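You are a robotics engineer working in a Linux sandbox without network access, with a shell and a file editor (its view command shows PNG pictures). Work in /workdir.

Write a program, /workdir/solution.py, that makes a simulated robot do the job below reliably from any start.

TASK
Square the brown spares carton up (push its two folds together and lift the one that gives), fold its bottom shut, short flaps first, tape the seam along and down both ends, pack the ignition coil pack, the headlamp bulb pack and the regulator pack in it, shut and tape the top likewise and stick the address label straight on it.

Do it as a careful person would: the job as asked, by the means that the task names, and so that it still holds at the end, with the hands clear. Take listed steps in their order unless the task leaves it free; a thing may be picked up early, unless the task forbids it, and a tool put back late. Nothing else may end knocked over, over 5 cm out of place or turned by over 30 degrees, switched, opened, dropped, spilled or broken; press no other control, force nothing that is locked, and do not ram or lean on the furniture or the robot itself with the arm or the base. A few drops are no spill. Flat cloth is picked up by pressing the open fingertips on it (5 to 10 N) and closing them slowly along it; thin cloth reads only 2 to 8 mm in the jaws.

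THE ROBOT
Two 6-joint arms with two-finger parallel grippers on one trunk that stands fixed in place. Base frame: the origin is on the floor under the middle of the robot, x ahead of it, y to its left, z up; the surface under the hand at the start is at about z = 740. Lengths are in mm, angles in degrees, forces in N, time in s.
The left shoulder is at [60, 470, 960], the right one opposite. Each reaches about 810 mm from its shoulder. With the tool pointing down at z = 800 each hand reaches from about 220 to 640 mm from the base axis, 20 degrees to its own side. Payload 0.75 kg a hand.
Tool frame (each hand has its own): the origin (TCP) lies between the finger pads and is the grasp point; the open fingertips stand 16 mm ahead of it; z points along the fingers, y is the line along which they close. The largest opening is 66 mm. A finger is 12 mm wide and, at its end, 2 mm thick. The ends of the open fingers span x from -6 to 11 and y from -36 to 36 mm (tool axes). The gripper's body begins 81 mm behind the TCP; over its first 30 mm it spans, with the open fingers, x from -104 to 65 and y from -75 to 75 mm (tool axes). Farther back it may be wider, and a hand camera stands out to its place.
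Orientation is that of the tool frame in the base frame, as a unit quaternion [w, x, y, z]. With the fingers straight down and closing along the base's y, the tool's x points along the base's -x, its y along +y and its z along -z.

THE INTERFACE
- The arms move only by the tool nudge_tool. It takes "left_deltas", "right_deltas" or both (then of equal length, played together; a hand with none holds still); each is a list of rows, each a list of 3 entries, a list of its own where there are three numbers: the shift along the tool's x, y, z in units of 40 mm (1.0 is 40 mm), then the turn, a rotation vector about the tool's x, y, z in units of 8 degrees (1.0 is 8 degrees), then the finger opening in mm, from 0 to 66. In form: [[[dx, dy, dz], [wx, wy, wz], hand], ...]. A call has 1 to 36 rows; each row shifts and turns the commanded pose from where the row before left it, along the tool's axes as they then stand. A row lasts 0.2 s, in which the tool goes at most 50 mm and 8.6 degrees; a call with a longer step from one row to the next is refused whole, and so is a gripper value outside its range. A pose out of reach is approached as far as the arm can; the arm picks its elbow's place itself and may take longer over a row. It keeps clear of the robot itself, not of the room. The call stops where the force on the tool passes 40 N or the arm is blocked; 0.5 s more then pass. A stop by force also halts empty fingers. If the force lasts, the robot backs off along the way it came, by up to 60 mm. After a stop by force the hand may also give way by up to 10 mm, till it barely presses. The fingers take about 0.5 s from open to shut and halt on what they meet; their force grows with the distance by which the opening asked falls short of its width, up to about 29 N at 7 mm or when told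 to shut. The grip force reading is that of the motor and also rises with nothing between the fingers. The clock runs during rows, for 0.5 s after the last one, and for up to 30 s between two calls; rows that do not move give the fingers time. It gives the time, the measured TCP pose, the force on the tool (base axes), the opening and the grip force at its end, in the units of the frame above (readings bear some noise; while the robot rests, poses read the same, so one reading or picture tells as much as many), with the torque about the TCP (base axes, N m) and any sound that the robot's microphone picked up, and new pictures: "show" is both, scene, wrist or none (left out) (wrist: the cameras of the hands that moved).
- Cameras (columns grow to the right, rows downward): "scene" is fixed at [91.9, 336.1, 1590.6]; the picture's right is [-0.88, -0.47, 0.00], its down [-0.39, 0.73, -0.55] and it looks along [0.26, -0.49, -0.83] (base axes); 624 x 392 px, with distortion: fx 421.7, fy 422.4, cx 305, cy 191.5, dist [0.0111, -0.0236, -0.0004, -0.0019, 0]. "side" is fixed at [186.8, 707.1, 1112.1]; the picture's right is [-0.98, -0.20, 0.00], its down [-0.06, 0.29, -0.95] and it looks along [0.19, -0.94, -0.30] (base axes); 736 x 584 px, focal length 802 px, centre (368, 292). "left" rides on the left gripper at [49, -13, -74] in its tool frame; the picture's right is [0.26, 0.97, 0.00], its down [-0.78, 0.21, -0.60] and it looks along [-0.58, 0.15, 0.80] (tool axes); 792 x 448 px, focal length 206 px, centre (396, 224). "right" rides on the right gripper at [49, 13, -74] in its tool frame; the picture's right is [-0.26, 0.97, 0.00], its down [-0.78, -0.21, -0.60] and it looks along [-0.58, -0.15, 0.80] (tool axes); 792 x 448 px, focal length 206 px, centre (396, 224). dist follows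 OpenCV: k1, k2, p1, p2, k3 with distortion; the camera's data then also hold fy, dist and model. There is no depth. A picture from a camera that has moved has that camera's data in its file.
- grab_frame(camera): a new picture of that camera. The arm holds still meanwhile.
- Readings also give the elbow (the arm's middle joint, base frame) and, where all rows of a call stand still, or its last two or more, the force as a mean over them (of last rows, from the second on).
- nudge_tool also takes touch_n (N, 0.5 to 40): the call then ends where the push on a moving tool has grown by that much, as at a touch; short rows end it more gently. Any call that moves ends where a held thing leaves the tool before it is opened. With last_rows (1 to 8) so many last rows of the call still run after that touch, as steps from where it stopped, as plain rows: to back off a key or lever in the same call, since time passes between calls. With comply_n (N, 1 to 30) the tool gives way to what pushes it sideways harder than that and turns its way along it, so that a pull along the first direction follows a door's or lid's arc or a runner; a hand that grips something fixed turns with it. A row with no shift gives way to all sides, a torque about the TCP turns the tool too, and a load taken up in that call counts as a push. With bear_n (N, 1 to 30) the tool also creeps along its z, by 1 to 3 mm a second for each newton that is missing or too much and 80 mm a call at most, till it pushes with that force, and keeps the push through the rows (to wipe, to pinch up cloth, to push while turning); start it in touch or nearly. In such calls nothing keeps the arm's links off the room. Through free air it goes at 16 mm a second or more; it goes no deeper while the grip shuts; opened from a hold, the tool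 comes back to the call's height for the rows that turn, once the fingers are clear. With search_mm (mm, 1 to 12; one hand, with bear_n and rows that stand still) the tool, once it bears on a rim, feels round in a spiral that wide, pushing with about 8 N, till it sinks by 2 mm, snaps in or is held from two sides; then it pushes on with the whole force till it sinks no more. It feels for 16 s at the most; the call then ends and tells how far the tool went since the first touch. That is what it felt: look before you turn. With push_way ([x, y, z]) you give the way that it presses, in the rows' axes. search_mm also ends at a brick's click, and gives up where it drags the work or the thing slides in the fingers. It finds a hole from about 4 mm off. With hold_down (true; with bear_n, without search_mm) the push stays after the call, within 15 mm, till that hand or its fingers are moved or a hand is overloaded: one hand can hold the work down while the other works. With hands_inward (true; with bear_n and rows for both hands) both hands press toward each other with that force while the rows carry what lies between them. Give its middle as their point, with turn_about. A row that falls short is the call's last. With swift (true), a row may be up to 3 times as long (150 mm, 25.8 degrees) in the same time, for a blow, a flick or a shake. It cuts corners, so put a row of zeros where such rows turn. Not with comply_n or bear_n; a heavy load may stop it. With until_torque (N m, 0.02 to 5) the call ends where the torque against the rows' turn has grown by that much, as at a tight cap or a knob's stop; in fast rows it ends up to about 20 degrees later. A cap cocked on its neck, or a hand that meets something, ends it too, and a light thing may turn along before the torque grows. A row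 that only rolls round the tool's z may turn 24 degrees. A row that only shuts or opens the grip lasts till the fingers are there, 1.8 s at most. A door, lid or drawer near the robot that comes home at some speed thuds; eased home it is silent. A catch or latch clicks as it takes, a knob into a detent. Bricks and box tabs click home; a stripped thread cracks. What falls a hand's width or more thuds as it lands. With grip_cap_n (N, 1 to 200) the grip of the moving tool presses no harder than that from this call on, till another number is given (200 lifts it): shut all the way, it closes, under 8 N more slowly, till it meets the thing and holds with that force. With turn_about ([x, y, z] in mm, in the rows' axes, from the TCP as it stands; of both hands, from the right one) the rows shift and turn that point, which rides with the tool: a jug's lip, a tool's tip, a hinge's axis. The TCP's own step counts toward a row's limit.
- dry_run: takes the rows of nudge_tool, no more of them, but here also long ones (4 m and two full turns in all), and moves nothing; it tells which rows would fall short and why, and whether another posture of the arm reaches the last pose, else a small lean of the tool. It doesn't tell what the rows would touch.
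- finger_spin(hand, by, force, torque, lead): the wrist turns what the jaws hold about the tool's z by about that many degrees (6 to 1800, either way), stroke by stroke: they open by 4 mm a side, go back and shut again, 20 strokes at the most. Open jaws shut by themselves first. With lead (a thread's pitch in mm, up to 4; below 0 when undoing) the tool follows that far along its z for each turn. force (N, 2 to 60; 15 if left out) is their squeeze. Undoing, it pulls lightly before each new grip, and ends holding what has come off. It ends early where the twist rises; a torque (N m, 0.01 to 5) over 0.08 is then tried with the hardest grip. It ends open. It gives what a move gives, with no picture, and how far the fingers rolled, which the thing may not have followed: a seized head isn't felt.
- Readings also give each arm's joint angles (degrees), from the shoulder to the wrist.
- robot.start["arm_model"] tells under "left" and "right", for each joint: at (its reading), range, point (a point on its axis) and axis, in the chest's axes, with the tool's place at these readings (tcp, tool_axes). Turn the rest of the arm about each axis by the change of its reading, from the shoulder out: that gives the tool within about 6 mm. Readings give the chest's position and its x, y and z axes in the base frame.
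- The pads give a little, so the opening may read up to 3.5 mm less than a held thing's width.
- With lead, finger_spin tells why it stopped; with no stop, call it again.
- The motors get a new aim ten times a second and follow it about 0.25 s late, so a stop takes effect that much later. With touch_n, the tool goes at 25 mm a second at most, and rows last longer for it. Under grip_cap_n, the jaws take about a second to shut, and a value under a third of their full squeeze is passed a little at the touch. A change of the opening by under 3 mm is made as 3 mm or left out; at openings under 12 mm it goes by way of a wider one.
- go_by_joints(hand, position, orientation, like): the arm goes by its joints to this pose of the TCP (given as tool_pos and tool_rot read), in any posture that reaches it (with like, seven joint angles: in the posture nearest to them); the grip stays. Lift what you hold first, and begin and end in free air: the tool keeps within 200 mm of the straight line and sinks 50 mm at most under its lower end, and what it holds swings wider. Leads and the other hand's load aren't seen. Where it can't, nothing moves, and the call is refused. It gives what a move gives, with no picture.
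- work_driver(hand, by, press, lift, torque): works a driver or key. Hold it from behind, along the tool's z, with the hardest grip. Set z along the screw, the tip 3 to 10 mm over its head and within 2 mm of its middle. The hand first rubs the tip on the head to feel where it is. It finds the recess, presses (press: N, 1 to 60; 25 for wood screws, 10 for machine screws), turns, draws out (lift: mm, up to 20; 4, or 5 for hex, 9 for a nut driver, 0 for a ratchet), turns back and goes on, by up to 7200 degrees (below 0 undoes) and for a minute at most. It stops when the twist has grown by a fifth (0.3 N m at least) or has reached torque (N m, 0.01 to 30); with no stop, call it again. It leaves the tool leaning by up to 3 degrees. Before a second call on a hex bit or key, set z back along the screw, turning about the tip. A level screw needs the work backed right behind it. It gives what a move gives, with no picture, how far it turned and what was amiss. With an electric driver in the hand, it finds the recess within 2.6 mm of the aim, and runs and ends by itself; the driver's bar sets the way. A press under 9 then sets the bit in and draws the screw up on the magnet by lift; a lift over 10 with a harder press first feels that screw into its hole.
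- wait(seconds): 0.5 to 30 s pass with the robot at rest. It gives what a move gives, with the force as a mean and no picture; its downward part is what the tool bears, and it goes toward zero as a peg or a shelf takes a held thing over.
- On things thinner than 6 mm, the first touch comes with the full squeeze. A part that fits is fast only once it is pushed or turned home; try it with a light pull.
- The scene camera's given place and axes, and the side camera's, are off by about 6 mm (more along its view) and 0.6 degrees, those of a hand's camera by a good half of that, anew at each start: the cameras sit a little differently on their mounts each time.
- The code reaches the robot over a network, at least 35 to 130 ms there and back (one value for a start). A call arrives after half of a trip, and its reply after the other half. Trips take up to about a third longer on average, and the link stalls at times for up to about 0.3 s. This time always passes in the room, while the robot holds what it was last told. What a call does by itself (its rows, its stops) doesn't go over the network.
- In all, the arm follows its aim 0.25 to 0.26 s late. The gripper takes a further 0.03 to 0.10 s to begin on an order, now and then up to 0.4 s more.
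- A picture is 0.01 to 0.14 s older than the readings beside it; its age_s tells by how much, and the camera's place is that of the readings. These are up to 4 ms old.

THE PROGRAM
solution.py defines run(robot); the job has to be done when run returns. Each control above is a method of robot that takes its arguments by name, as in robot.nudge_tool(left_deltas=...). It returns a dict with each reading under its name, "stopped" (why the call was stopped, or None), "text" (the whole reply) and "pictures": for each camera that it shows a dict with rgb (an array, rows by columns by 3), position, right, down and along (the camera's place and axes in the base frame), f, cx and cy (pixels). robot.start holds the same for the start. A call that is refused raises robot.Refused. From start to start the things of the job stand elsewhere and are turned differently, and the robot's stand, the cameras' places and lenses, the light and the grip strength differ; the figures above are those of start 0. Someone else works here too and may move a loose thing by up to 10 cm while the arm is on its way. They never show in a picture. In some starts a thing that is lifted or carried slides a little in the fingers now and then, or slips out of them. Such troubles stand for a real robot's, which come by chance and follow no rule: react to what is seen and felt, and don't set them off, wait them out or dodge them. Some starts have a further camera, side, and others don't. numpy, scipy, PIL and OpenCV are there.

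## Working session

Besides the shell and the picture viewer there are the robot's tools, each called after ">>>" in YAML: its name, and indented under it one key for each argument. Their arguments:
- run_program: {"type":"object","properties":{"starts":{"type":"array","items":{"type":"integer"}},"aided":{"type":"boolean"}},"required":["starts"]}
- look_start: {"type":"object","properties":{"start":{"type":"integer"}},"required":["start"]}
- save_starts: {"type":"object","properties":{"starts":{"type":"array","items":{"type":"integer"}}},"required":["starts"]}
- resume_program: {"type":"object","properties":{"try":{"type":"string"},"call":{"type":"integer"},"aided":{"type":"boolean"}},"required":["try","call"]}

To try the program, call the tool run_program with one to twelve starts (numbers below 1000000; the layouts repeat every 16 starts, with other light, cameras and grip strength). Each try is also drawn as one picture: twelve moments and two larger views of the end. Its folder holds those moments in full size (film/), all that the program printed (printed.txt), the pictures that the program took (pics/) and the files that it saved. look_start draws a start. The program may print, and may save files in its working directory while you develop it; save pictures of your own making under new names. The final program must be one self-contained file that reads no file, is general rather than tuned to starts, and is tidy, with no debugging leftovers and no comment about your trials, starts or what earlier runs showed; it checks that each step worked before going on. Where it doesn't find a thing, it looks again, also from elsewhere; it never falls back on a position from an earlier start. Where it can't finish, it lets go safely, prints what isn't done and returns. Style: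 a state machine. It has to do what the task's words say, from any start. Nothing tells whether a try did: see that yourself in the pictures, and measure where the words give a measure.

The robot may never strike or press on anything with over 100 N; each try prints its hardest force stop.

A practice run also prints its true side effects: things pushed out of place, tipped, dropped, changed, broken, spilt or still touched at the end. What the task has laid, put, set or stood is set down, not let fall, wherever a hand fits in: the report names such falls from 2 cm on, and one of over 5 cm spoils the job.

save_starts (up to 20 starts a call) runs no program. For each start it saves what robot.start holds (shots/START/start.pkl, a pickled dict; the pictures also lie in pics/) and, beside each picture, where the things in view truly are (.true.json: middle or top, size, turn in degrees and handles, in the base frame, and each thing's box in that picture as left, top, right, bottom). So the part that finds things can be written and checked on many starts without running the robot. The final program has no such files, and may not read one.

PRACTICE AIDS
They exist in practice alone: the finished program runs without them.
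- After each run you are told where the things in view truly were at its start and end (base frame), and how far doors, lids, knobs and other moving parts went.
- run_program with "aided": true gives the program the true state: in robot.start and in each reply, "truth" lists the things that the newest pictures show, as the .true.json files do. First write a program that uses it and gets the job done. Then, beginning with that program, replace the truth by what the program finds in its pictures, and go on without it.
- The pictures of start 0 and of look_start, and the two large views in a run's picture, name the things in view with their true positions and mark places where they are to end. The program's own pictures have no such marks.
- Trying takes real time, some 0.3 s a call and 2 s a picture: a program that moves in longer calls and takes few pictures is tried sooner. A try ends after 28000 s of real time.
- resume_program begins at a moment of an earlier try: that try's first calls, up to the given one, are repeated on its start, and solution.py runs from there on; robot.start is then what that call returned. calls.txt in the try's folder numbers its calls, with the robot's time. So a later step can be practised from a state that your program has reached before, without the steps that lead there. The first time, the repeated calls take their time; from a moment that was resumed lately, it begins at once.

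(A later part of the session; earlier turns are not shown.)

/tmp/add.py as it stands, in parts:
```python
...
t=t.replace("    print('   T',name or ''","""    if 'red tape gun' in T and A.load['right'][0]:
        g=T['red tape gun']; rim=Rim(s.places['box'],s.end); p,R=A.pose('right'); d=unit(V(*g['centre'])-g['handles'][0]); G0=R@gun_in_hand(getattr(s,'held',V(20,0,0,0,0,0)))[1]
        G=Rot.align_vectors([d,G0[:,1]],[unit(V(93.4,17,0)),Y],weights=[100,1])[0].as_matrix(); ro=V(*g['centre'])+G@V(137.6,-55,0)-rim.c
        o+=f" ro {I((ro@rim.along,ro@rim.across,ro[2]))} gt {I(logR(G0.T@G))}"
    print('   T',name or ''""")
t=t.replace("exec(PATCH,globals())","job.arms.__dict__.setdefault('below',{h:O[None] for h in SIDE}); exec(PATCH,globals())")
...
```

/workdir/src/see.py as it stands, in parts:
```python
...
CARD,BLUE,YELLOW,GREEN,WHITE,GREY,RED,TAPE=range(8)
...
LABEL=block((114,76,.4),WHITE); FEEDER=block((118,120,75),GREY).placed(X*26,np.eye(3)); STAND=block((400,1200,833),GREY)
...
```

>>> run_program:
  starts: [2,9,11,12,13,14,15,19]
  aided: true

```text
start 2: the program ran to its end; ended at 897 s after 705 calls; force stops 0; side effects: none; picture: runs/102_start2/film.png
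truly, at the start (base frame, mm): brown spares carton middle [412.0, -101.0, 742.0], turned -97.0 degrees; ignition coil pack middle [395.0, 219.0, 770.0], turned -92.0 degrees; brown spares carton inside top [367.0, -96.0, 818.0], turned -97.0 degrees; headlamp bulb pack middle [345.0, 113.0, 771.0], turned -92.0 degrees; regulator pack middle [435.0, 109.0, 767.0], turned -92.0 degrees; address label middle [591.0, 197.0, 815.0], turned -118.0 degrees; brown spares carton front bottom flap middle [324.0, -90.0, 742.0], turned to 0.0 degrees (shut 90.0, open 0.0); brown spares carton left bottom flap middle [332.0, -56.0, 748.0], turned to 0.0 degrees (shut 90.0, open 0.0); small goods board middle [392.0, 151.0, 744.0], turned -92.0 degrees; brown spares carton left wall middle [416.0, -66.0, 748.0], turned to 2.0 degrees (shut 90.0, open 0.0); brown spares carton back bottom flap middle [305.0, -239.0, 751.0], turned to 0.0 degrees (shut 90.0, open 0.0); brown spares carton back wall middle [393.0, -250.0, 751.0], turned to 178.0 degrees (shut 90.0, open 0.0); brown spares carton left top flap middle [500.0, -77.0, 748.0], turned to 0.0 degrees (shut 90.0, open 0.0); brown spares carton front top flap middle [500.0, -112.0, 742.0], turned to 0.0 degrees (shut 90.0, open 0.0); brown spares carton back top flap middle [482.0, -261.0, 751.0], turned to 0.0 degrees (shut 90.0, open 0.0); label feeder middle [614.0, 185.0, 777.0], turned -118.0 degrees
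truly, at the end (base frame, mm): brown spares carton middle [312.0, -243.0, 792.0], turned 132.0 degrees; address label middle [392.0, -169.0, 845.0], turned -139.0 degrees; brown spares carton front top flap middle [341.0, -218.0, 843.0], turned to 90.6 degrees (shut 90.0, open 0.0); brown spares carton left top flap middle [416.0, -246.0, 831.0], turned to 102.8 degrees (shut 90.0, open 0.0); brown spares carton left wall middle [442.0, -273.0, 792.0], turned to 87.4 degrees (shut 90.0, open 0.0); red tape gun middle [482.0, -525.0, 769.0], turned 16.0 degrees; brown spares carton back top flap middle [394.0, -161.0, 843.0], turned to 90.6 degrees (shut 90.0, open 0.0); brown spares carton right top flap middle [319.0, -133.0, 831.0], turned to 102.7 degrees (shut 90.0, open 0.0)
truly, parts that move: brown spares carton front bottom flap turns from 90 (shut) to 0 (open) degrees: 0 at the start, -1.1 to 90.6 on the way, 90 at the end; brown spares carton left bottom flap turns from 90 (shut) to 0 (open) degrees: 0 at the start, 0 to 172 on the way, 89.7 at the end; brown spares carton left wall turns from 90 (shut) to 0 (open) degrees: 2 at the start, 2 to 135 on the way, 87.4 at the end; brown spares carton back bottom flap turns from 90 (shut) to 0 (open) degrees: 0 at the start, -8.4 to 90.4 on the way, 90 at the end; brown spares carton back wall turns from 90 (shut) to 0 (open) degrees: 178 at the start, 45 to 178 on the way, 92.6 at the end; brown spares carton left top flap turns from 90 (shut) to 0 (open) degrees: 0 at the start, 0 to 172 on the way, 102.8 at the end; brown spares carton front top flap turns from 90 (shut) to 0 (open) degrees: 0 at the start, -1.3 to 90.7 on the way, 90.6 at the end; brown spares carton back top flap turns from 90 (shut) to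 0 (open) degrees: 0 at the start, -3.8 to 90.6 on the way, 90.6 at the end

start 9: the program ran to its end; ended at 864 s after 676 calls; force stops 0; side effects: none; picture: runs/102_start9/film.png
truly, at the start (base frame, mm): brown spares carton middle [488.0, -150.0, 742.0], turned -80.0 degrees; ignition coil pack middle [393.0, 215.0, 770.0], turned -98.0 degrees; brown spares carton inside top [444.0, -158.0, 818.0], turned -80.0 degrees; headlamp bulb pack middle [333.0, 115.0, 771.0], turned -98.0 degrees; regulator pack middle [422.0, 102.0, 767.0], turned -98.0 degrees; address label middle [590.0, 92.0, 815.0], turned -91.0 degrees; brown spares carton left bottom flap middle [398.0, -131.0, 748.0], turned to 0.0 degrees (shut 90.0, open 0.0); brown spares carton front bottom flap middle [401.0, -166.0, 742.0], turned to 0.0 degrees (shut 90.0, open 0.0); brown spares carton left wall middle [482.0, -115.0, 748.0], turned to 2.0 degrees (shut 90.0, open 0.0); brown spares carton back bottom flap middle [428.0, -313.0, 751.0], turned to 0.0 degrees (shut 90.0, open 0.0); brown spares carton back wall middle [515.0, -297.0, 751.0], turned to 178.0 degrees (shut 90.0, open 0.0); brown spares carton left top flap middle [565.0, -100.0, 748.0], turned to 0.0 degrees (shut 90.0, open 0.0); brown spares carton front top flap middle [575.0, -134.0, 742.0], turned to 0.0 degrees (shut 90.0, open 0.0); small goods board middle [383.0, 148.0, 744.0], turned -98.0 degrees; brown spares carton back top flap middle [602.0, -281.0, 751.0], turned to 0.0 degrees (shut 90.0, open 0.0); red tape gun middle [460.0, -533.0, 769.0], turned 7.0 degrees
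truly, at the end (base frame, mm): brown spares carton middle [312.0, -248.0, 792.0], turned 130.0 degrees; ignition coil pack middle [355.0, -175.0, 767.0], turned 131.0 degrees; address label middle [396.0, -174.0, 845.0], turned -140.0 degrees; brown spares carton front top flap middle [341.0, -223.0, 843.0], turned to 90.3 degrees (shut 90.0, open 0.0); brown spares carton left top flap middle [415.0, -253.0, 836.0], turned to 95.3 degrees (shut 90.0, open 0.0); red tape gun middle [464.0, -532.0, 769.0], turned 7.0 degrees; brown spares carton left wall middle [441.0, -281.0, 792.0], turned to 87.4 degrees (shut 90.0, open 0.0); brown spares carton back top flap middle [396.0, -169.0, 843.0], turned to 90.4 degrees (shut 90.0, open 0.0); brown spares carton right top flap middle [322.0, -138.0, 835.0], turned to 95.9 degrees (shut 90.0, open 0.0); brown spares carton right wall middle [297.0, -110.0, 792.0], turned to 87.4 degrees (shut 90.0, open 0.0)
truly, parts that move: brown spares carton left bottom flap turns from 90 (shut) to 0 (open) degrees: 0 at the start, 0 to 172 on the way, 89.7 at the end; brown spares carton front bottom flap turns from 90 (shut) to 0 (open) degrees: 0 at the start, -1 to 90.4 on the way, 90 at the end; brown spares carton left wall turns from 90 (shut) to 0 (open) degrees: 2 at the start, 2 to 135 on the way, 87.4 at the end; brown spares carton back bottom flap turns from 90 (shut) to 0 (open) degrees: 0 at the start, -8.4 to 90.5 on the way, 90.2 at the end; brown spares carton back wall turns from 90 (shut) to 0 (open) degrees: 178 at the start, 45 to 178 on the way, 92.6 at the end; brown spares carton left top flap turns from 90 (shut) to 0 (open) degrees: 0 at the start, 0 to 172 on the way, 95.3 at the end; brown spares carton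 front top flap turns from 90 (shut) to 0 (open) degrees: 0 at the start, -1.4 to 90.5 on the way, 90.3 at the end; brown spares carton back top flap turns from 90 (shut) to 0 (open) degrees: 0 at the start, -4.3 to 90.5 on the way, 90.4 at the end

start 11: the program ran to its end; ended at 850 s after 679 calls; force stops 0; side effects: none; picture: runs/102_start11/film.png
truly, at the start (base frame, mm): brown spares carton middle [376.0, -180.0, 742.0], turned -99.0 degrees; ignition coil pack middle [337.0, 222.0, 770.0], turned -93.0 degrees; brown spares carton inside top [332.0, -173.0, 818.0], turned -99.0 degrees; headlamp bulb pack middle [286.0, 117.0, 771.0], turned -93.0 degrees; regulator pack middle [375.0, 112.0, 767.0], turned -93.0 degrees; address label middle [533.0, 99.0, 815.0], turned -84.0 degrees; small goods board middle [333.0, 154.0, 744.0], turned -93.0 degrees; label feeder middle [559.0, 102.0, 777.0], turned -84.0 degrees; brown spares carton left bottom flap middle [298.0, -132.0, 748.0], turned to 0.0 degrees (shut 90.0, open 0.0); brown spares carton front bottom flap middle [288.0, -166.0, 742.0], turned to 0.0 degrees (shut 90.0, open 0.0); brown spares carton left wall middle [381.0, -145.0, 748.0], turned to 2.0 degrees (shut 90.0, open 0.0); brown spares carton back bottom flap middle [265.0, -314.0, 751.0], turned to 0.0 degrees (shut 90.0, open 0.0); brown spares carton back wall middle [352.0, -328.0, 751.0], turned to 178.0 degrees (shut 90.0, open 0.0); brown spares carton left top flap middle [465.0, -158.0, 748.0], turned to 0.0 degrees (shut 90.0, open 0.0); brown spares carton front top flap middle [464.0, -194.0, 742.0], turned to 0.0 degrees (shut 90.0, open 0.0); brown spares carton back top flap middle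 [440.0, -342.0, 751.0], turned to 0.0 degrees (shut 90.0, open 0.0)
truly, at the end (base frame, mm): brown spares carton middle [312.0, -245.0, 792.0], turned 132.0 degrees; ignition coil pack middle [353.0, -167.0, 767.0], turned 133.0 degrees; address label middle [388.0, -169.0, 845.0], turned -139.0 degrees; brown spares carton front top flap middle [340.0, -220.0, 843.0], turned to 90.4 degrees (shut 90.0, open 0.0); brown spares carton left top flap middle [415.0, -247.0, 835.0], turned to 96.6 degrees (shut 90.0, open 0.0); red tape gun middle [411.0, -599.0, 769.0], turned 19.0 degrees; brown spares carton left wall middle [442.0, -274.0, 792.0], turned to 87.4 degrees (shut 90.0, open 0.0); brown spares carton back top flap middle [393.0, -163.0, 843.0], turned to 90.4 degrees (shut 90.0, open 0.0); brown spares carton right top flap middle [318.0, -135.0, 836.0], turned to 95.0 degrees (shut 90.0, open 0.0); small goods board middle [333.0, 154.0, 744.0], turned -93.0 degrees; brown spares carton right wall middle [291.0, -108.0, 792.0], turned to 87.4 degrees (shut 90.0, open 0.0)
truly, parts that move: brown spares carton left bottom flap turns from 90 (shut) to 0 (open) degrees: 0 at the start, 0 to 172 on the way, 89.7 at the end; brown spares carton front bottom flap turns from 90 (shut) to 0 (open) degrees: 0 at the start, -2.2 to 90.4 on the way, 90.2 at the end; brown spares carton left wall turns from 90 (shut) to 0 (open) degrees: 2 at the start, 2 to 135 on the way, 87.4 at the end; brown spares carton back bottom flap turns from 90 (shut) to 0 (open) degrees: 0 at the start, -20.4 to 90.4 on the way, 90 at the end; brown spares carton back wall turns from 90 (shut) to 0 (open) degrees: 178 at the start, 45 to 178 on the way, 92.6 at the end; brown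 spares carton left top flap turns from 90 (shut) to 0 (open) degrees: 0 at the start, 0 to 172 on the way, 96.6 at the end; brown spares carton front top flap turns from 90 (shut) to 0 (open) degrees: 0 at the start, -2.2 to 90.5 on the way, 90.4 at the end; brown spares carton back top flap turns from 90 (shut) to 0 (open) degrees: 0 at the start, -2.3 to 90.5 on the way, 90.4 at the end

start 12: the program ran to its end; ended at 208 s after 155 calls; force stops 0; side effects: none; picture: runs/102_start12/film.png
truly, at the start (base frame, mm): brown spares carton middle [426.0, -217.0, 742.0], turned -80.0 degrees; ignition coil pack middle [378.0, 177.0, 770.0], turned -87.0 degrees; brown spares carton inside top [382.0, -225.0, 818.0], turned -80.0 degrees; headlamp bulb pack middle [340.0, 66.0, 771.0], turned -87.0 degrees; regulator pack middle [430.0, 72.0, 767.0], turned -87.0 degrees; address label middle [552.0, 95.0, 815.0], turned -76.0 degrees; small goods board middle [382.0, 109.0, 744.0], turned -87.0 degrees; brown spares carton front bottom flap middle [338.0, -233.0, 742.0], turned to 0.0 degrees (shut 90.0, open 0.0); brown spares carton back bottom flap middle [365.0, -380.0, 751.0], turned to 0.0 degrees (shut 90.0, open 0.0); brown spares carton left bottom flap middle [336.0, -198.0, 748.0], turned to 0.0 degrees (shut 90.0, open 0.0); brown spares carton back wall middle [453.0, -364.0, 751.0], turned to 178.0 degrees (shut 90.0, open 0.0); brown spares carton left wall middle [419.0, -182.0, 748.0], turned to 2.0 degrees (shut 90.0, open 0.0); label feeder middle [577.0, 101.0, 777.0], turned -76.0 degrees; brown spares carton right bottom flap middle [376.0, -414.0, 744.0], turned to -0.0 degrees (shut 90.0, open 0.0); brown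 spares carton right wall middle [459.0, -399.0, 744.0], turned to 2.0 degrees (shut 90.0, open 0.0); brown spares carton front top flap middle [513.0, -201.0, 742.0], turned to 0.0 degrees (shut 90.0, open 0.0)
truly, at the end (base frame, mm): brown spares carton middle [300.0, -229.0, 866.0], turned -44.0 degrees; ignition coil pack middle [378.0, 177.0, 770.0], turned -87.0 degrees; brown spares carton inside top [353.0, -174.0, 911.0], turned -44.0 degrees; headlamp bulb pack middle [340.0, 66.0, 771.0], turned -87.0 degrees; regulator pack middle [430.0, 72.0, 767.0], turned -87.0 degrees; address label middle [552.0, 95.0, 815.0], turned -76.0 degrees; red tape gun middle [483.0, -656.0, 769.0], turned 19.0 degrees; brown spares carton back bottom flap middle [392.0, -143.0, 943.0], turned to 46.8 degrees (shut 90.0, open 0.0); brown spares carton back wall middle [411.0, -123.0, 866.0], turned to 92.6 degrees (shut 90.0, open 0.0); brown spares carton left bottom flap middle [301.0, -126.0, 911.0], turned to 93.1 degrees (shut 90.0, open 0.0); brown spares carton front bottom flap middle [319.0, -210.0, 944.0], turned to 44.6 degrees (shut 90.0, open 0.0); brown spares carton right bottom flap middle [410.0, -226.0, 912.0], turned to 92.5 degrees (shut 90.0, open 0.0); brown spares carton left wall middle [275.0, -99.0, 866.0], turned to 87.4 degrees (shut 90.0, open 0.0); brown spares carton back top flap middle [411.0, -123.0, 778.0], turned to 1.0 degrees (shut 90.0, open 0.0); brown spares carton right wall middle [437.0, -254.0, 866.0], turned to 87.4 degrees (shut 90.0, open 0.0); brown spares carton left top flap middle [275.0, -99.0, 782.0], turned to 0.0 degrees (shut 90.0, open 0.0)
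truly, parts that move: brown spares carton front bottom flap turns from 90 (shut) to 0 (open) degrees: 0 at the start, -0.4 to 89.7 on the way, 44.6 at the end; brown spares carton back bottom flap turns from 90 (shut) to 0 (open) degrees: 0 at the start, -8.7 to 90.4 on the way, 46.8 at the end; brown spares carton left bottom flap turns from 90 (shut) to 0 (open) degrees: 0 at the start, 0 to 172 on the way, 93.1 at the end; brown spares carton back wall turns from 90 (shut) to 0 (open) degrees: 178 at the start, 45 to 178 on the way, 92.6 at the end; brown spares carton left wall turns from 90 (shut) to 0 (open) degrees: 2 at the start, 2 to 135 on the way, 87.4 at the end; brown spares carton right bottom flap turns from 90 (shut) to 0 (open) degrees: -0 at the start, -0 to 172 on the way, 92.5 at the end; brown spares carton right wall turns from 90 (shut) to 0 (open) degrees: 2 at the start, 2 to 135 on the way, 87.4 at the end; brown spares carton front top flap turns from 90 (shut) to 0 (open) degrees: 0 at the start, 0 to 1.2 on the way, 0.8 at the end

start 13: the program ran to its end; ended at 274 s after 183 calls; force stops 0; side effects: none; picture: runs/102_start13/film.png
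truly, at the start (base frame, mm): brown spares carton middle [468.0, -155.0, 742.0], turned -80.0 degrees; ignition coil pack middle [391.0, 176.0, 770.0], turned -100.0 degrees; brown spares carton inside top [424.0, -163.0, 818.0], turned -80.0 degrees; headlamp bulb pack middle [328.0, 78.0, 771.0], turned -100.0 degrees; regulator pack middle [417.0, 62.0, 767.0], turned -100.0 degrees; address label middle [569.0, 112.0, 815.0], turned -116.0 degrees; small goods board middle [380.0, 109.0, 744.0], turned -100.0 degrees; brown spares carton front bottom flap middle [380.0, -170.0, 742.0], turned to 0.0 degrees (shut 90.0, open 0.0); brown spares carton left bottom flap middle [378.0, -135.0, 748.0], turned to 0.0 degrees (shut 90.0, open 0.0); brown spares carton back bottom flap middle [406.0, -318.0, 751.0], turned to 0.0 degrees (shut 90.0, open 0.0); brown spares carton left wall middle [461.0, -120.0, 748.0], turned to 2.0 degrees (shut 90.0, open 0.0); label feeder middle [593.0, 100.0, 777.0], turned -116.0 degrees; brown spares carton back wall middle [494.0, -302.0, 751.0], turned to 178.0 degrees (shut 90.0, open 0.0); brown spares carton left top flap middle [545.0, -105.0, 748.0], turned to 0.0 degrees (shut 90.0, open 0.0); brown spares carton front top flap middle [555.0, -139.0, 742.0], turned to 0.0 degrees (shut 90.0, open 0.0); brown spares carton back top flap middle [581.0, -287.0, 751.0], turned to 0.0 degrees (shut 90.0, open 0.0)
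truly, at the end (base frame, mm): brown spares carton middle [320.0, -250.0, 866.0], turned 2.0 degrees; ignition coil pack middle [391.0, 176.0, 770.0], turned -100.0 degrees; brown spares carton inside top [317.0, -173.0, 911.0], turned 2.0 degrees; headlamp bulb pack middle [328.0, 78.0, 771.0], turned -100.0 degrees; regulator pack middle [417.0, 62.0, 767.0], turned -100.0 degrees; address label middle [569.0, 112.0, 815.0], turned -116.0 degrees; brown spares carton left bottom flap middle [239.0, -183.0, 951.0], turned to -0.0 degrees (shut 90.0, open 0.0); brown spares carton front bottom flap middle [320.0, -250.0, 955.0], turned to -0.1 degrees (shut 90.0, open 0.0); brown spares carton back bottom flap middle [382.0, -109.0, 955.0], turned to -1.6 degrees (shut 90.0, open 0.0); brown spares carton left wall middle [240.0, -183.0, 866.0], turned to 63.2 degrees (shut 90.0, open 0.0); brown spares carton back wall middle [382.0, -110.0, 866.0], turned to 116.8 degrees (shut 90.0, open 0.0); brown spares carton right bottom flap middle [463.0, -176.0, 951.0], turned to -0.1 degrees (shut 90.0, open 0.0); brown spares carton right wall middle [463.0, -176.0, 866.0], turned to 63.2 degrees (shut 90.0, open 0.0); brown spares carton left top flap middle [240.0, -183.0, 782.0], turned to 0.2 degrees (shut 90.0, open 0.0); brown spares carton front top flap middle [320.0, -250.0, 778.0], turned to 0.3 degrees (shut 90.0, open 0.0); brown spares carton back top flap middle [382.0, -109.0, 778.0], turned to -0.9 degrees (shut 90.0, open 0.0)
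truly, parts that move: brown spares carton front bottom flap turns from 90 (shut) to 0 (open) degrees: 0 at the start, -1.2 to 0.5 on the way, -0.1 at the end; brown spares carton left bottom flap turns from 90 (shut) to 0 (open) degrees: 0 at the start, 0 to 10.3 on the way, -0 at the end; brown spares carton back bottom flap turns from 90 (shut) to 0 (open) degrees: 0 at the start, -9.3 to 0.6 on the way, -1.6 at the end; brown spares carton left wall turns from 90 (shut) to 0 (open) degrees: 2 at the start, 2 to 135 on the way, 63.2 at the end; brown spares carton back wall turns from 90 (shut) to 0 (open) degrees: 178 at the start, 45 to 178 on the way, 116.8 at the end; brown spares carton left top flap turns from 90 (shut) to 0 (open) degrees: 0 at the start, 0 to 0.2 on the way, 0.2 at the end; brown spares carton front top flap turns from 90 (shut) to 0 (open) degrees: 0 at the start, -0.2 to 1.3 on the way, 0.3 at the end; brown spares carton back top flap turns from 90 (shut) to 0 (open) degrees: 0 at the start, -0.9 to 1.6 on the way, -0.9 at the end

start 14: the program ran to its end; ended at 400 s after 300 calls; force stops 0; side effects: ignition coil pack was let fall 3 cm into its place; picture: runs/102_start14/film.png
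truly, at the start (base frame, mm): brown spares carton middle [458.0, -138.0, 742.0], turned -85.0 degrees; ignition coil pack middle [382.0, 248.0, 770.0], turned -90.0 degrees; brown spares carton inside top [414.0, -142.0, 818.0], turned -85.0 degrees; headlamp bulb pack middle [337.0, 140.0, 771.0], turned -90.0 degrees; regulator pack middle [427.0, 140.0, 767.0], turned -90.0 degrees; address label middle [571.0, 178.0, 815.0], turned -110.0 degrees; brown spares carton left bottom flap middle [370.0, -110.0, 748.0], turned to 0.0 degrees (shut 90.0, open 0.0); brown spares carton front bottom flap middle [370.0, -146.0, 742.0], turned to 0.0 degrees (shut 90.0, open 0.0); brown spares carton left wall middle [455.0, -103.0, 748.0], turned to 2.0 degrees (shut 90.0, open 0.0); small goods board middle [382.0, 180.0, 744.0], turned -90.0 degrees; brown spares carton back bottom flap middle [383.0, -295.0, 751.0], turned to 0.0 degrees (shut 90.0, open 0.0); brown spares carton left top flap middle [540.0, -95.0, 748.0], turned to 0.0 degrees (shut 90.0, open 0.0); brown spares carton back wall middle [472.0, -287.0, 751.0], turned to 178.0 degrees (shut 90.0, open 0.0); brown spares carton front top flap middle [547.0, -130.0, 742.0], turned to 0.0 degrees (shut 90.0, open 0.0); brown spares carton back top flap middle [560.0, -279.0, 751.0], turned to 0.0 degrees (shut 90.0, open 0.0); label feeder middle [596.0, 169.0, 777.0], turned -110.0 degrees
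truly, at the end (base frame, mm): brown spares carton middle [328.0, -238.0, 792.0], turned 134.0 degrees; ignition coil pack middle [385.0, 195.0, 797.0], turned -79.0 degrees; headlamp bulb pack middle [330.0, 129.0, 771.0], turned -88.0 degrees; regulator pack middle [427.0, 136.0, 767.0], turned -88.0 degrees; address label middle [571.0, 178.0, 815.0], turned -110.0 degrees; small goods board middle [382.0, 180.0, 744.0], turned -90.0 degrees; brown spares carton right top flap middle [303.0, -102.0, 877.0], turned to -0.0 degrees (shut 90.0, open 0.0); brown spares carton right wall middle [304.0, -102.0, 792.0], turned to 87.4 degrees (shut 90.0, open 0.0); brown spares carton back top flap middle [434.0, -127.0, 881.0], turned to 1.2 degrees (shut 90.0, open 0.0); brown spares carton back wall middle [434.0, -127.0, 792.0], turned to 92.6 degrees (shut 90.0, open 0.0); label feeder middle [596.0, 169.0, 777.0], turned -110.0 degrees; brown spares carton back bottom flap middle [407.0, -153.0, 742.0], turned to 90.4 degrees (shut 90.0, open 0.0); brown spares carton front top flap middle [328.0, -238.0, 881.0], turned to -0.1 degrees (shut 90.0, open 0.0); brown spares carton left top flap middle [459.0, -263.0, 877.0], turned to 0.0 degrees (shut 90.0, open 0.0); red tape gun middle [477.0, -500.0, 769.0], turned 34.0 degrees; brown spares carton left wall middle [459.0, -263.0, 792.0], turned to 87.4 degrees (shut 90.0, open 0.0)
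truly, parts that move: brown spares carton left bottom flap turns from 90 (shut) to 0 (open) degrees: 0 at the start, 0 to 172 on the way, 90.5 at the end; brown spares carton front bottom flap turns from 90 (shut) to 0 (open) degrees: 0 at the start, 0 to 90.4 on the way, 90.3 at the end; brown spares carton left wall turns from 90 (shut) to 0 (open) degrees: 2 at the start, 2 to 135 on the way, 87.4 at the end; brown spares carton back bottom flap turns from 90 (shut) to 0 (open) degrees: 0 at the start, -9.1 to 90.4 on the way, 90.4 at the end; brown spares carton left top flap turns from 90 (shut) to 0 (open) degrees: 0 at the start, 0 to 0 on the way, 0 at the end; brown spares carton back wall turns from 90 (shut) to 0 (open) degrees: 178 at the start, 45 to 178 on the way, 92.6 at the end; brown spares carton front top flap turns from 90 (shut) to 0 (open) degrees: 0 at the start, -0.5 to 2.1 on the way, -0.1 at the end; brown spares carton back top flap turns from 90 (shut) to 0 (open) degrees: 0 at the start, -0.2 to 2.5 on the way, 1.2 at the end

start 15: the program ran to its end; ended at 849 s after 689 calls; force stops 0; side effects: none; picture: runs/102_start15/film.png
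truly, at the start (base frame, mm): brown spares carton middle [453.0, -147.0, 742.0], turned -97.0 degrees; ignition coil pack middle [428.0, 263.0, 770.0], turned -115.0 degrees; brown spares carton inside top [409.0, -141.0, 818.0], turned -97.0 degrees; headlamp bulb pack middle [341.0, 184.0, 771.0], turned -115.0 degrees; regulator pack middle [422.0, 146.0, 767.0], turned -115.0 degrees; address label middle [598.0, 151.0, 815.0], turned -108.0 degrees; small goods board middle [399.0, 201.0, 744.0], turned -115.0 degrees; brown spares carton left bottom flap middle [373.0, -102.0, 748.0], turned to 0.0 degrees (shut 90.0, open 0.0); brown spares carton front bottom flap middle [365.0, -136.0, 742.0], turned to 0.0 degrees (shut 90.0, open 0.0); brown spares carton back bottom flap middle [347.0, -285.0, 751.0], turned to 0.0 degrees (shut 90.0, open 0.0); brown spares carton left wall middle [457.0, -112.0, 748.0], turned to 2.0 degrees (shut 90.0, open 0.0); brown spares carton right bottom flap middle [347.0, -320.0, 744.0], turned to -0.0 degrees (shut 90.0, open 0.0); brown spares carton back wall middle [435.0, -295.0, 751.0], turned to 178.0 degrees (shut 90.0, open 0.0); brown spares carton left top flap middle [542.0, -122.0, 748.0], turned to 0.0 degrees (shut 90.0, open 0.0); label feeder middle [622.0, 143.0, 777.0], turned -108.0 degrees; brown spares carton front top flap middle [541.0, -157.0, 742.0], turned to 0.0 degrees (shut 90.0, open 0.0)
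truly, at the end (base frame, mm): brown spares carton middle [323.0, -246.0, 792.0], turned 133.0 degrees; ignition coil pack middle [361.0, -170.0, 767.0], turned 135.0 degrees; address label middle [406.0, -168.0, 845.0], turned -137.0 degrees; brown spares carton front top flap middle [351.0, -220.0, 843.0], turned to 90.3 degrees (shut 90.0, open 0.0); brown spares carton left top flap middle [426.0, -247.0, 836.0], turned to 95.2 degrees (shut 90.0, open 0.0); red tape gun middle [460.0, -479.0, 769.0], turned -12.0 degrees; brown spares carton left wall middle [453.0, -273.0, 792.0], turned to 87.4 degrees (shut 90.0, open 0.0); brown spares carton back top flap middle [403.0, -163.0, 843.0], turned to 90.4 degrees (shut 90.0, open 0.0); brown spares carton right top flap middle [328.0, -136.0, 836.0], turned to 94.6 degrees (shut 90.0, open 0.0); small goods board middle [399.0, 201.0, 744.0], turned -115.0 degrees
truly, parts that move: brown spares carton left bottom flap turns from 90 (shut) to 0 (open) degrees: 0 at the start, 0 to 172 on the way, 89.7 at the end; brown spares carton front bottom flap turns from 90 (shut) to 0 (open) degrees: 0 at the start, -0.5 to 90.4 on the way, 90 at the end; brown spares carton back bottom flap turns from 90 (shut) to 0 (open) degrees: 0 at the start, -8.5 to 90.5 on the way, 90 at the end; brown spares carton left wall turns from 90 (shut) to 0 (open) degrees: 2 at the start, 2 to 135 on the way, 87.4 at the end; brown spares carton right bottom flap turns from 90 (shut) to 0 (open) degrees: -0 at the start, -0 to 172 on the way, 89.9 at the end; brown spares carton back wall turns from 90 (shut) to 0 (open) degrees: 178 at the start, 45 to 178 on the way, 92.6 at the end; brown spares carton left top flap turns from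 90 (shut) to 0 (open) degrees: 0 at the start, 0 to 172 on the way, 95.2 at the end; brown spares carton front top flap turns from 90 (shut) to 0 (open) degrees: 0 at the start, -2.9 to 90.5 on the way, 90.3 at the end

start 19: the program ran to its end; ended at 868 s after 672 calls; force stops 0; side effects: none; picture: runs/102_start19/film.png
truly, at the start (base frame, mm): brown spares carton middle [432.0, -141.0, 742.0], turned -85.0 degrees; ignition coil pack middle [382.0, 248.0, 770.0], turned -90.0 degrees; brown spares carton inside top [388.0, -145.0, 818.0], turned -85.0 degrees; headlamp bulb pack middle [337.0, 140.0, 771.0], turned -90.0 degrees; regulator pack middle [427.0, 140.0, 767.0], turned -90.0 degrees; address label middle [590.0, 170.0, 815.0], turned -83.0 degrees; brown spares carton left bottom flap middle [345.0, -113.0, 748.0], turned to 0.0 degrees (shut 90.0, open 0.0); brown spares carton front bottom flap middle [344.0, -149.0, 742.0], turned to 0.0 degrees (shut 90.0, open 0.0); small goods board middle [382.0, 180.0, 744.0], turned -90.0 degrees; brown spares carton left wall middle [430.0, -106.0, 748.0], turned to 2.0 degrees (shut 90.0, open 0.0); brown spares carton back bottom flap middle [356.0, -298.0, 751.0], turned to 0.0 degrees (shut 90.0, open 0.0); brown spares carton back wall middle [445.0, -291.0, 751.0], turned to 178.0 degrees (shut 90.0, open 0.0); brown spares carton left top flap middle [514.0, -99.0, 748.0], turned to 0.0 degrees (shut 90.0, open 0.0); brown spares carton front top flap middle [521.0, -134.0, 742.0], turned to 0.0 degrees (shut 90.0, open 0.0); brown spares carton back top flap middle [533.0, -283.0, 751.0], turned to 0.0 degrees (shut 90.0, open 0.0); label feeder middle [616.0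, 173.0, 777.0], turned -83.0 degrees
truly, at the end (base frame, mm): brown spares carton middle [317.0, -253.0, 792.0], turned 133.0 degrees; ignition coil pack middle [355.0, -176.0, 767.0], turned -46.0 degrees; address label middle [397.0, -175.0, 845.0], turned -136.0 degrees; brown spares carton front top flap middle [345.0, -227.0, 843.0], turned to 90.3 degrees (shut 90.0, open 0.0); brown spares carton left top flap middle [421.0, -253.0, 836.0], turned to 94.7 degrees (shut 90.0, open 0.0); red tape gun middle [439.0, -551.0, 769.0], turned 8.0 degrees; brown spares carton left wall middle [448.0, -279.0, 792.0], turned to 87.4 degrees (shut 90.0, open 0.0); brown spares carton back top flap middle [397.0, -169.0, 843.0], turned to 90.4 degrees (shut 90.0, open 0.0); brown spares carton right top flap middle [321.0, -144.0, 836.0], turned to 94.6 degrees (shut 90.0, open 0.0); brown spares carton front bottom flap middle [345.0, -227.0, 742.0], turned to 90.0 degrees (shut 90.0, open 0.0); small goods board middle [382.0, 180.0, 744.0], turned -90.0 degrees; brown spares carton right wall middle [294.0, -117.0, 792.0], turned to 87.4 degrees (shut 90.0, open 0.0)
truly, parts that move: brown spares carton left bottom flap turns from 90 (shut) to 0 (open) degrees: 0 at the start, 0 to 172 on the way, 89.7 at the end; brown spares carton front bottom flap turns from 90 (shut) to 0 (open) degrees: 0 at the start, -0.1 to 90.5 on the way, 90 at the end; brown spares carton left wall turns from 90 (shut) to 0 (open) degrees: 2 at the start, 2 to 135 on the way, 87.4 at the end; brown spares carton back bottom flap turns from 90 (shut) to 0 (open) degrees: 0 at the start, -8.3 to 90.5 on the way, 90 at the end; brown spares carton back wall turns from 90 (shut)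 to 0 (open) degrees: 178 at the start, 45 to 178 on the way, 92.6 at the end; brown spares carton left top flap turns from 90 (shut) to 0 (open) degrees: 0 at the start, 0 to 172 on the way, 94.7 at the end; brown spares carton front top flap turns from 90 (shut) to 0 (open) degrees: 0 at the start, -1.5 to 90.5 on the way, 90.3 at the end; brown spares carton back top flap turns from 90 (shut) to 0 (open) degrees: 0 at the start, -4.1 to 90.4 on the way, 90.4 at the end
```

```bash
cd /workdir; cat > sm.sh <<'E'
#!/bin/bash
# sm.sh run : summary per start
for d in /workdir/runs/$1_*; do echo "#${d##*/} $(grep '^==' $d/log.txt | awk '{print $2}' | tr '\n' ' ' | sed -E 's/short_flaps crease_short crease_short long_flaps/FOLD/g; s/take_gun aim_gun hold_flaps tape tape_on cut put_gun/TAPE/g; s/survey draw_near square upend place_box/ERECT/; s/swing flip shift_box place_box/TURN/; s/pack/p/g; s/take_label lay_label press_label/LABEL/')"
grep -E '^[a-z_]+: |Error|not done' $d/log.txt | cut -c1-130
[ -n "$2" ] && grep -E 'T t[01567]|snap' $d/log.txt | sed -E 's/.*T (t[0-9]).* ro ([-0-9 ]*) gt .*/\1 \2/; s/ *>> [0-9]* heard: //' | tr '\n' ';' && echo; done
E
chmod +x sm.sh; ./sm.sh 102 1
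```

```text
#102_start11 ERECT FOLD shift_box place_box long_flaps TAPE TURN p p stow p stow p p stow p spread FOLD TAPE LABEL end 
t0 124 -6 -37;t1 113 -7 18;t5 -142 -3 -17;t6 -135 -3 -17;t7 -135 -3 -35;snap;t0 124 -3 -39;t1 109 -4 19;t5 -139 -3 -16;t6 -133 -3 -15;t7 -133 -1 -35;snap;
#102_start12 ERECT FOLD take_gun end 
take_gun: stopped in row 9 (right hand): the held thing left the tool; the commanded pose is now the measured one

#102_start13 survey draw_near square draw_near square draw_near square upend place_box short_flaps crease_short recover spread recover spread recover spread end 
crease_short: the carton is not to be seen
spread: the carton is not to be seen
spread: the carton is not to be seen
spread: the carton is not to be seen

#102_start14 ERECT FOLD TAPE TURN p end 
pack: stopped in row 6 (left hand): the held thing left the tool; the commanded pose is now the measured one
t0 124 -2 -39;t1 115 -5 16;t5 -142 2 -13;t6 -136 1 -13;t7 -134 1 -37;snap;
#102_start15 survey draw_near square draw_near square upend place_box FOLD TAPE TURN p p stow p p stow p p stow p spread FOLD TAPE LABEL end 
t0 125 -7 -37;t1 117 -10 16;t5 -140 -4 -14;t6 -137 -3 -17;t7 -136 -3 -37;snap;t0 125 -7 -36;t1 118 -9 13;t5 -134 -2 -16;t6 -132 -3 -17;t7 -131 -2 -35;snap;
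#102_start19 ERECT FOLD TAPE TURN p p stow p p stow p p stow p spread FOLD TAPE LABEL end 
t0 123 -5 -39;t1 111 -6 19;t5 -140 -2 -15;t6 -134 0 -19;t7 -136 -1 -40;snap;t0 126 -6 -39;t1 114 -11 18;t5 -138 -2 -16;t6 -132 -1 -15;t7 -132 -3 -37;snap;
#102_start2 ERECT FOLD TAPE TURN p p stow p recover p p p stow p p stow p spread FOLD TAPE LABEL end 
pack: the pack is not in the fingers
t0 124 -2 -40;t1 105 -5 19;t5 -146 0 -17;t6 -134 0 -16;t7 -135 1 -38;snap;t0 125 -4 -39;t1 116 -11 15;t5 -136 -2 -14;t6 -131 0 -17;t7 -133 1 -36;snap;
#102_start9 survey draw_near square draw_near square upend place_box FOLD TAPE TURN p p stow p stow p p stow p spread FOLD TAPE LABEL end 
t0 123 -5 -37;t1 113 -10 19;t5 -139 -3 -15;t6 -135 -3 -15;t7 -135 -4 -33;snap;t0 124 -6 -36;t1 115 -11 16;t5 -136 -3 -13;t6 -132 -3 -14;t7 -133 -4 -37;snap;
```

```bash
cd /workdir && F='s/ hz [-0-9.]*//; s/  */ /g; s/ real=[0-9]*//'; echo '#12'; grep cal runs/102_start12/log.txt | cut -c1-100; sed -n '/== take_gun/,$p' runs/102_start12/log.txt | sed "$F" | cut -c1-150; echo '#14'; sed -n '/== pack/,$p' runs/102_start14/log.txt | sed "$F"| cut -c1-150; echo '#2'; grep cal runs/102_start2/log.txt | cut -c1-120; sed -n '/== pack/,/== spread/p' runs/102_start2/log.txt | grep -v '   T' | sed "$F" | cut -c1-150 | sed -n '9,24p'; echo '#11';  sed -n '/== crease_short/,/== take_gun/p' runs/102_start11/log.txt | sed '/== take_gun/q' | grep -E 'found|==' | sed "$F" | cut -c1-150
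```

```text
#12
== survey call 0 t=0 real=0
   cal flat:434 -290 -80 gun:516 -615 19 label:545 95 13 1:372 177 4 2:333 66 -87 3:423 71 -87 | 86 
== draw_near call 16 t=36 real=45
== square call 16 t=36 real=45
== upend call 42 t=88 real=101
== place_box call 54 t=106 real=119
== short_flaps call 58 t=113 real=127
== crease_short call 78 t=133 real=152
== crease_short call 95 t=153 real=177
== long_flaps call 113 t=173 real=206
== take_gun call 137 t=189 real=233
== end call 155 t=208 real=251
== take_gun call 137 t=189
 found 144 [515.8, -615.1, 18.1] [1.2 1.1] 0.78
 T c 356 -176 866 l -44/-0 th 87 B 45/47/93/92 T -/1/0/- | l e 3 0 0 f 0 -1 1 g66 r e -2 2 -7 f -2 0 4 g50
 T c 356 -176 866 l -44/-0 th 87 B 45/47/93/92 T -/1/0/- | l e 3 0 2 f 1 -2 0 g66 r e 5 1 0 f -2 -1 0 g22
 STOP 151 stopped in row 9 (right hand): the held thing left the tool; the commanded pose is now the measured one
take_gun: stopped in row 9 (right hand): the held thing left the tool; the commanded pose is now the measured one
 T tr1 c 356 -176 866 l -44/-0 th 87 ro 532 -161 -148 gt 0 -4 0 B 45/47/93/92 T -/1/0/- | l e 3 0 2 f 1 -3 0 g66 r e 0 0 0 f 0 0 -5 g0
== end call 155 t=208
#14
== pack call 283 t=383
relay 14 380 250 0 [15. 0. 20.] 330 30 0
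 found 286 [377.9, 248.8, 0.1] [1.1 1.1] 0.78
 T k0 c 381 -182 792 l 134/-0 th 87 B -/-/-/- T 0/1/0/0 | l e 2 -1 1 f 1 0 0 g61 r e -2 0 1 f 0 -1 -1 g30
 T c 381 -182 792 l 134/0 th 87 B -/-/-/92 T 0/-/0/0 | l e 0 0 -1 f -2 1 3 g44 r e -3 0 0 f 1 -2 0 g30
 STOP 296 stopped in row 6 (left hand): the held thing left the tool; the commanded pose is now the measured one
pack: stopped in row 6 (left hand): the held thing left the tool; the commanded pose is now the measured one
 T tr1 c 381 -182 792 l 134/0 th 87 B 90/90/-/92 T 0/1/0/0 | l e 0 0 0 f 0 0 -3 g21 r e -3 0 0 f 0 -2 1 g30
== end call 300 t=400
#2
== survey call 0 t=0 real=0
   cal flat:400 -174 -97 gun:505 -505 16 label:586 199 -28 1:392 219 -2 2:342 113 -92 3:432 110 88 | 82 79 81 83 75 64 7
== draw_near call 16 t=38 real=49
== square call 25 t=64 real=72
== upend call 51 t=104 real=125
== place_box call 63 t=121 real=142
== short_flaps call 67 t=127 real=148
== crease_short call 87 t=150 real=181
== crease_short call 104 t=172 real=209
== long_flaps call 122 t=197 real=243
== take_gun call 146 t=213 real=271
== aim_gun call 165 t=236 real=293
== hold_flaps call 169 t=244 real=313
== tape call 179 t=251 real=320
== tape_on call 193 t=268 real=349
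== cut call 216 t=299 real=403
== put_gun call 224 t=308 real=417
== swing call 242 t=334 real=451
== flip call 255 t=354 real=473
== shift_box call 272 t=382 real=513
== place_box call 281 t=392 real=523
== pack call 285 t=398 real=531
== pack call 304 t=420 real=555
== stow call 316 t=433 real=567
== pack call 335 t=453 real=596
== recover call 347 t=463 real=608
== pack call 355 t=469 real=611
== pack call 356 t=471 real=614
== pack call 379 t=493 real=639
== stow call 391 t=506 real=651
== pack call 410 t=526 real=680
== pack call 431 t=548 real=704
== stow call 443 t=560 real=716
== pack call 462 t=578 real=743
== spread call 462 t=578 real=743
== short_flaps call 480 t=596 real=766
== crease_short call 501 t=616 real=795
== crease_short call 518 t=641 real=833
== long_flaps call 536 t=664 real=869
== take_gun call 560 t=680 real=899
== aim_gun call 578 t=700 real=920
== hold_flaps call 582 t=709 real=938
== tape call 592 t=716 real=948
== tape_on call 606 t=732 real=982
== cut call 629 t=764 real=1050
== put_gun call 637 t=773 real=1068
== take_label call 655 t=800 real=1102
== lay_label call 672 t=817 real=1121
== press_label call 693 t=853 real=1195
== end call 705 t=897 real=1245
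 found 321 [380.8, -178.6, -45.9, 93.2, 2.3, 0.5, 0.9, -5.8] [1.1 1.2] 0.44
== pack call 335 t=453
 found 340 [340.2, 115.0, 88.1] [1. 1.] 0.79
pack: the pack is not in the fingers
== recover call 347 t=463
== pack call 355 t=469
 found 358 [341.3, 191.4, 88.8] [1.2 1.3] 0.87
== pack call 356 t=471
relay 14 341 191 89 [15. 0. 20.] 350 90 80
 found 363 [346.8, 192.1, 88.4] [1.1 1.1] 0.64
 held 374 [13.9 -2.9 20.4] [0.3 1. 1. ] 0.59
== pack call 379 t=493
 found 382 [346.9, 92.4, 79.9] [1. 1.] 0.75
== stow call 391 t=506
 held 393 [19.8 -1.9 10.1] [0.3 1. 1. ] 0.74
 found 396 [374.8, -180.8, -45.0, 93.4, 1.0, 1.6, 1.3, -5.1] [1.2 1.3] 0.49
#11
== crease_short call 82 t=139
 found 86 [357.1, -164.8, -43.7, 85.0, 0.8, -11.1, 40.4, 43.2] [1. 1.] 0.55
== crease_short call 99 t=158
 found 104 [356.5, -167.5, -40.5, 86.6, -0.8, -10.8, 48.5, 95.6] [0.9 0.9] 0.47
== long_flaps call 117 t=179
 found 122 [356.6, -163.1, -39.6, 87.1, 0.0, -10.2, 91.5, 96.9] [0.9 1. ] 0.65
== shift_box call 119 t=182
 found 127 [351.5, -165.2, -39.6, 87.4, 3.3, -10.9, 88.9, 94.5] [0.9 0.9] 0.52
== place_box call 132 t=193
== long_flaps call 136 t=199
 found 140 [365.0, -186.4, -45.3, 86.9, 0.9, -10.5, 88.8, 95.3] [0.8 0.9] 0.65
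 found 162 [366.6, -181.9, -45.2, 88.2, 46.6, 45.4, 90.6, 96.7] [1. 1.1] 0.72
== take_gun call 159 t=216
```

```bash
cd /workdir && F='s/ hz [-0-9.]*//; s/  */ /g; s/ real=[0-9]*//'; echo '#13'; sed '/== recover/q' runs/102_start13/log.txt | sed "$F" | sed 's/ T [-0-9/]* |/ |/' | cut -c1-140; for s in 9 15; do echo "#$s"; sed '/== upend/q' runs/102_start$s/log.txt | grep -v '   T' | sed "$F" | cut -c1-100; done
```

```text
#13
== survey call 0 t=0
 cal flat:479 -225 -79 gun:488 -536 3 label:566 116 -26 1:388 178 -9 2:327 79 81 3:415 64 81 | 89 59 50 70 62 57 70 56 50 75 47 | q 0 0 0 0 
== draw_near call 16 t=36
goal [ 395. -235.5 -79.4] 8.675973041012066
 found 22 [479.5, -225.2, -80.5] [1. 1.] 0.6
 T c 427 -238 746 l -84/0 th 2 B 0/0/0/- | l e -4 -2 -2 f -1 1 0 g66 r e -1 -1 0 f -1 0 1 g66
== square call 25 t=66
 found 30 [426.6, -237.7, -83.3] [1.4 0.8] 0.54
plan 1.423840519171339 70 20 0
== draw_near call 27 t=69
goal [ 365. -277.7 -83.3] 9.643965558069226
 found 34 [425.8, -234.0, -84.5] [1. 0.9] 0.6
 T c 389 -265 746 l -83/0 th 2 B 0/0/0/- | l e 2 3 -2 f 0 0 0 g66 r e -1 -2 1 f 1 1 -1 g66
== square call 37 t=85
 found 42 [389.4, -263.1, -82.9] [1. 0.8] 0.48
plan 5.0044975733962005 70 0 0
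== draw_near call 39 t=88
goal [ 365. -273.1 -82.9] 9.643965558069226
 found 46 [388.3, -261.4, -83.6] [1. 1.] 0.59
 T c 374 -273 746 l -85/0 th 2 B 0/0/0/- | l e -1 2 -1 f 1 -2 -1 g66 r e 1 1 -2 f -1 -1 3 g66
== square call 49 t=104
 found 54 [374.5, -271.0, -84.6] [1.2 0.8] 0.55
plan 10 70 30 33
 T c 374 -273 746 l -85/0 th 2 B 0/0/0/- | l e -1 1 -2 f 1 -2 -5 g0 r e -1 0 -3 f -2 -1 3 g66
 T c 374 -273 746 l -85/0 th 2 B 0/0/0/- | l e 1 0 1 f 0 0 0 g0 r e 1 1 0 f 0 0 0 g66
 T c 373 -276 746 l -85/0 th 2 B 0/0/0/- | l e 0 -2 -1 f -2 -1 1 g0 r e -2 -1 1 f 1 7 -3 g66
gave 14 370.0357490238857 7.444811019707174
 T c 371 -271 776 l -84/-0 th 25 B 0/0/0/0 | l e -2 -5 -1 f -2 -6 6 g0 r e -1 -3 2 f 0 16 -10 g66
 T c 372 -268 820 l -84/-1 th 93 B 0/0/10/0 | l e -1 -1 -1 f -2 2 2 g0 r e -2 -3 2 f 0 6 -5 g66
 T c 370 -264 818 l -83/-0 th 96 B 0/0/1/0 | l e 0 2 -5 f 0 2 2 g66 r e -2 4 1 f 0 1 -8 g66
 T c 371 -218 797 l -83/0 th 135 B 0/0/1/0 | l e 0 2 -3 f 0 1 1 g66 r e 1 -3 5 f 0 3 -14 g64
 T c 378 -283 818 l -83/0 th 83 B 0/0/1/0 | l e 0 2 -1 f 1 -1 0 g66 r e -4 0 -1 f 0 0 1 g66
== upend call 74 t=144
 found 79 [377.8, -270.6, -82.2, 82.6] [1. 1.2] 0.46
 T c 379 -282 819 l -83/0 th 82 B 0/-9/1/- | l e 1 2 2 f 1 -2 -2 g66 r e 0 0 -1 f -5 -2 2 g3
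 T c 398 -285 869 l -82/-0 th 85 B -1/1/1/0 | l e 1 2 3 f 1 -2 -2 g66 r e 1 0 -2 f 0 0 1 g3
== place_box call 86 t=163
== short_flaps call 90 t=169
 found 94 [358.7, -181.4, -45.3, 82.9, 1.9, -1.7, 7.5, 0.6] [0.8 0.8] 0.49
 T c 361 -184 866 l -46/0 th 85 B -1/-1/1/0 | l e -3 2 -1 f 0 1 -1 g66 r e 1 -1 -2 f 1 0 0 g66
 T s4 c 367 -172 866 l -14/0 th 59 B -1/-1/4/4 | l e 3 0 -2 f -1 2 2 g66 r e -1 1 -3 f 0 1 1 g66
 T s6 c 366 -174 866 l -2/-0 th 50 B -1/-1/3/2 | l e 3 1 -4 f 0 1 1 g66 r e -2 1 -2 f -1 1 0 g66
 T s9 c 356 -183 866 l 6/0 th 44 B 0/-1/2/1 | l e 0 0 -8 f 0 1 2 g66 r e 0 -1 1 f -3 1 -4 g66
 T sh c 355 -186 866 l 12/-0 th 36 B 0/-1/2/1 | l e -7 -3 0 f 3 -3 -4 g66 r e 4 -5 -3 f -1 2 -3 g66
== crease_short call 110 t=192
 found 114 [331.0, -183.9, 2.8, 81.8, 8.1, -0.4, 43.5, 45.1] [1.1 1.2] 0.23
 found 118 [345.0, -148.8, -12.1, 78.4, 2.2, 0.1, 43.0, 43.4] [1.2 1.3] 0.18
 found 122 [365.1, -188.9, -55.3, 93.2, 2.0, -0.5, 44.1, 44.1] [1.5 1.2] 0.07
crease_short: the carton is not to be seen
 T tr1 c 351 -180 866 l 2/-0 th 63 B 0/-2/0/0 | l e -2 0 0 f 1 -1 0 g66 r e -1 -1 -2 f 0 1 -2 g46
== recover call 119 t=206
#9
== survey call 0 t=0
 cal flat:507 -222 -79 gun:505 -516 8 label:592 95 0 1:396 216 -8 2:337 115 83 3:426 103 82 | 89 65 
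== draw_near call 16 t=36
goal [ 405. -222.1 -79.2] 9.11194422329802
 found 22 [508.3, -220.9, -80.0] [1. 0.9] 0.66
== square call 25 t=64
 found 30 [449.5, -226.5, -84.2] [1.1 0.8] 0.67
plan 0.4532147350973972 60 0 0
== draw_near call 27 t=67
goal [ 435. -206.5 -84.2] 9.436165284650743
 found 34 [448.7, -223.3, -85.2] [1. 0.9] 0.7
== square call 37 t=81
 found 42 [443.3, -213.5, -85.9] [1.2 0.8] 0.62
plan 9.723871570124857 70 0 0
gave 14 369.23250341453445 -0.23022315485837908
gave 17 369.23250341453445 -0.49461913461720997
gave 20 369.23250341453445 8.060994428163099
== upend call 64 t=123
#15
== survey call 0 t=0
 cal flat:442 -220 -96 gun:488 -466 -7 label:592 153 -17 1:422 263 -25 2:336 184 65 3:417 146 65 | 9
== draw_near call 16 t=36
goal [ 425. -200. -96.1] 9.502150519261779
 found 22 [441.4, -218.5, -97.1] [1. 0.9] 0.71
== square call 25 t=62
 found 30 [439.3, -214.5, -96.6] [1.2 0.8] 0.66
plan -0.02245429792358067 70 20 0
== draw_near call 27 t=66
goal [ 425. -214.5 -96.6] 9.55603134855254
 found 34 [436.8, -211.4, -97.7] [1. 0.9] 0.74
== square call 37 t=78
 found 42 [433.8, -216.7, -96.9] [1.2 0.8] 0.68
plan 6.45818518500041 70 20 0
gave 14 368.6121232948995 7.627394914346894
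== upend call 62 t=118
```

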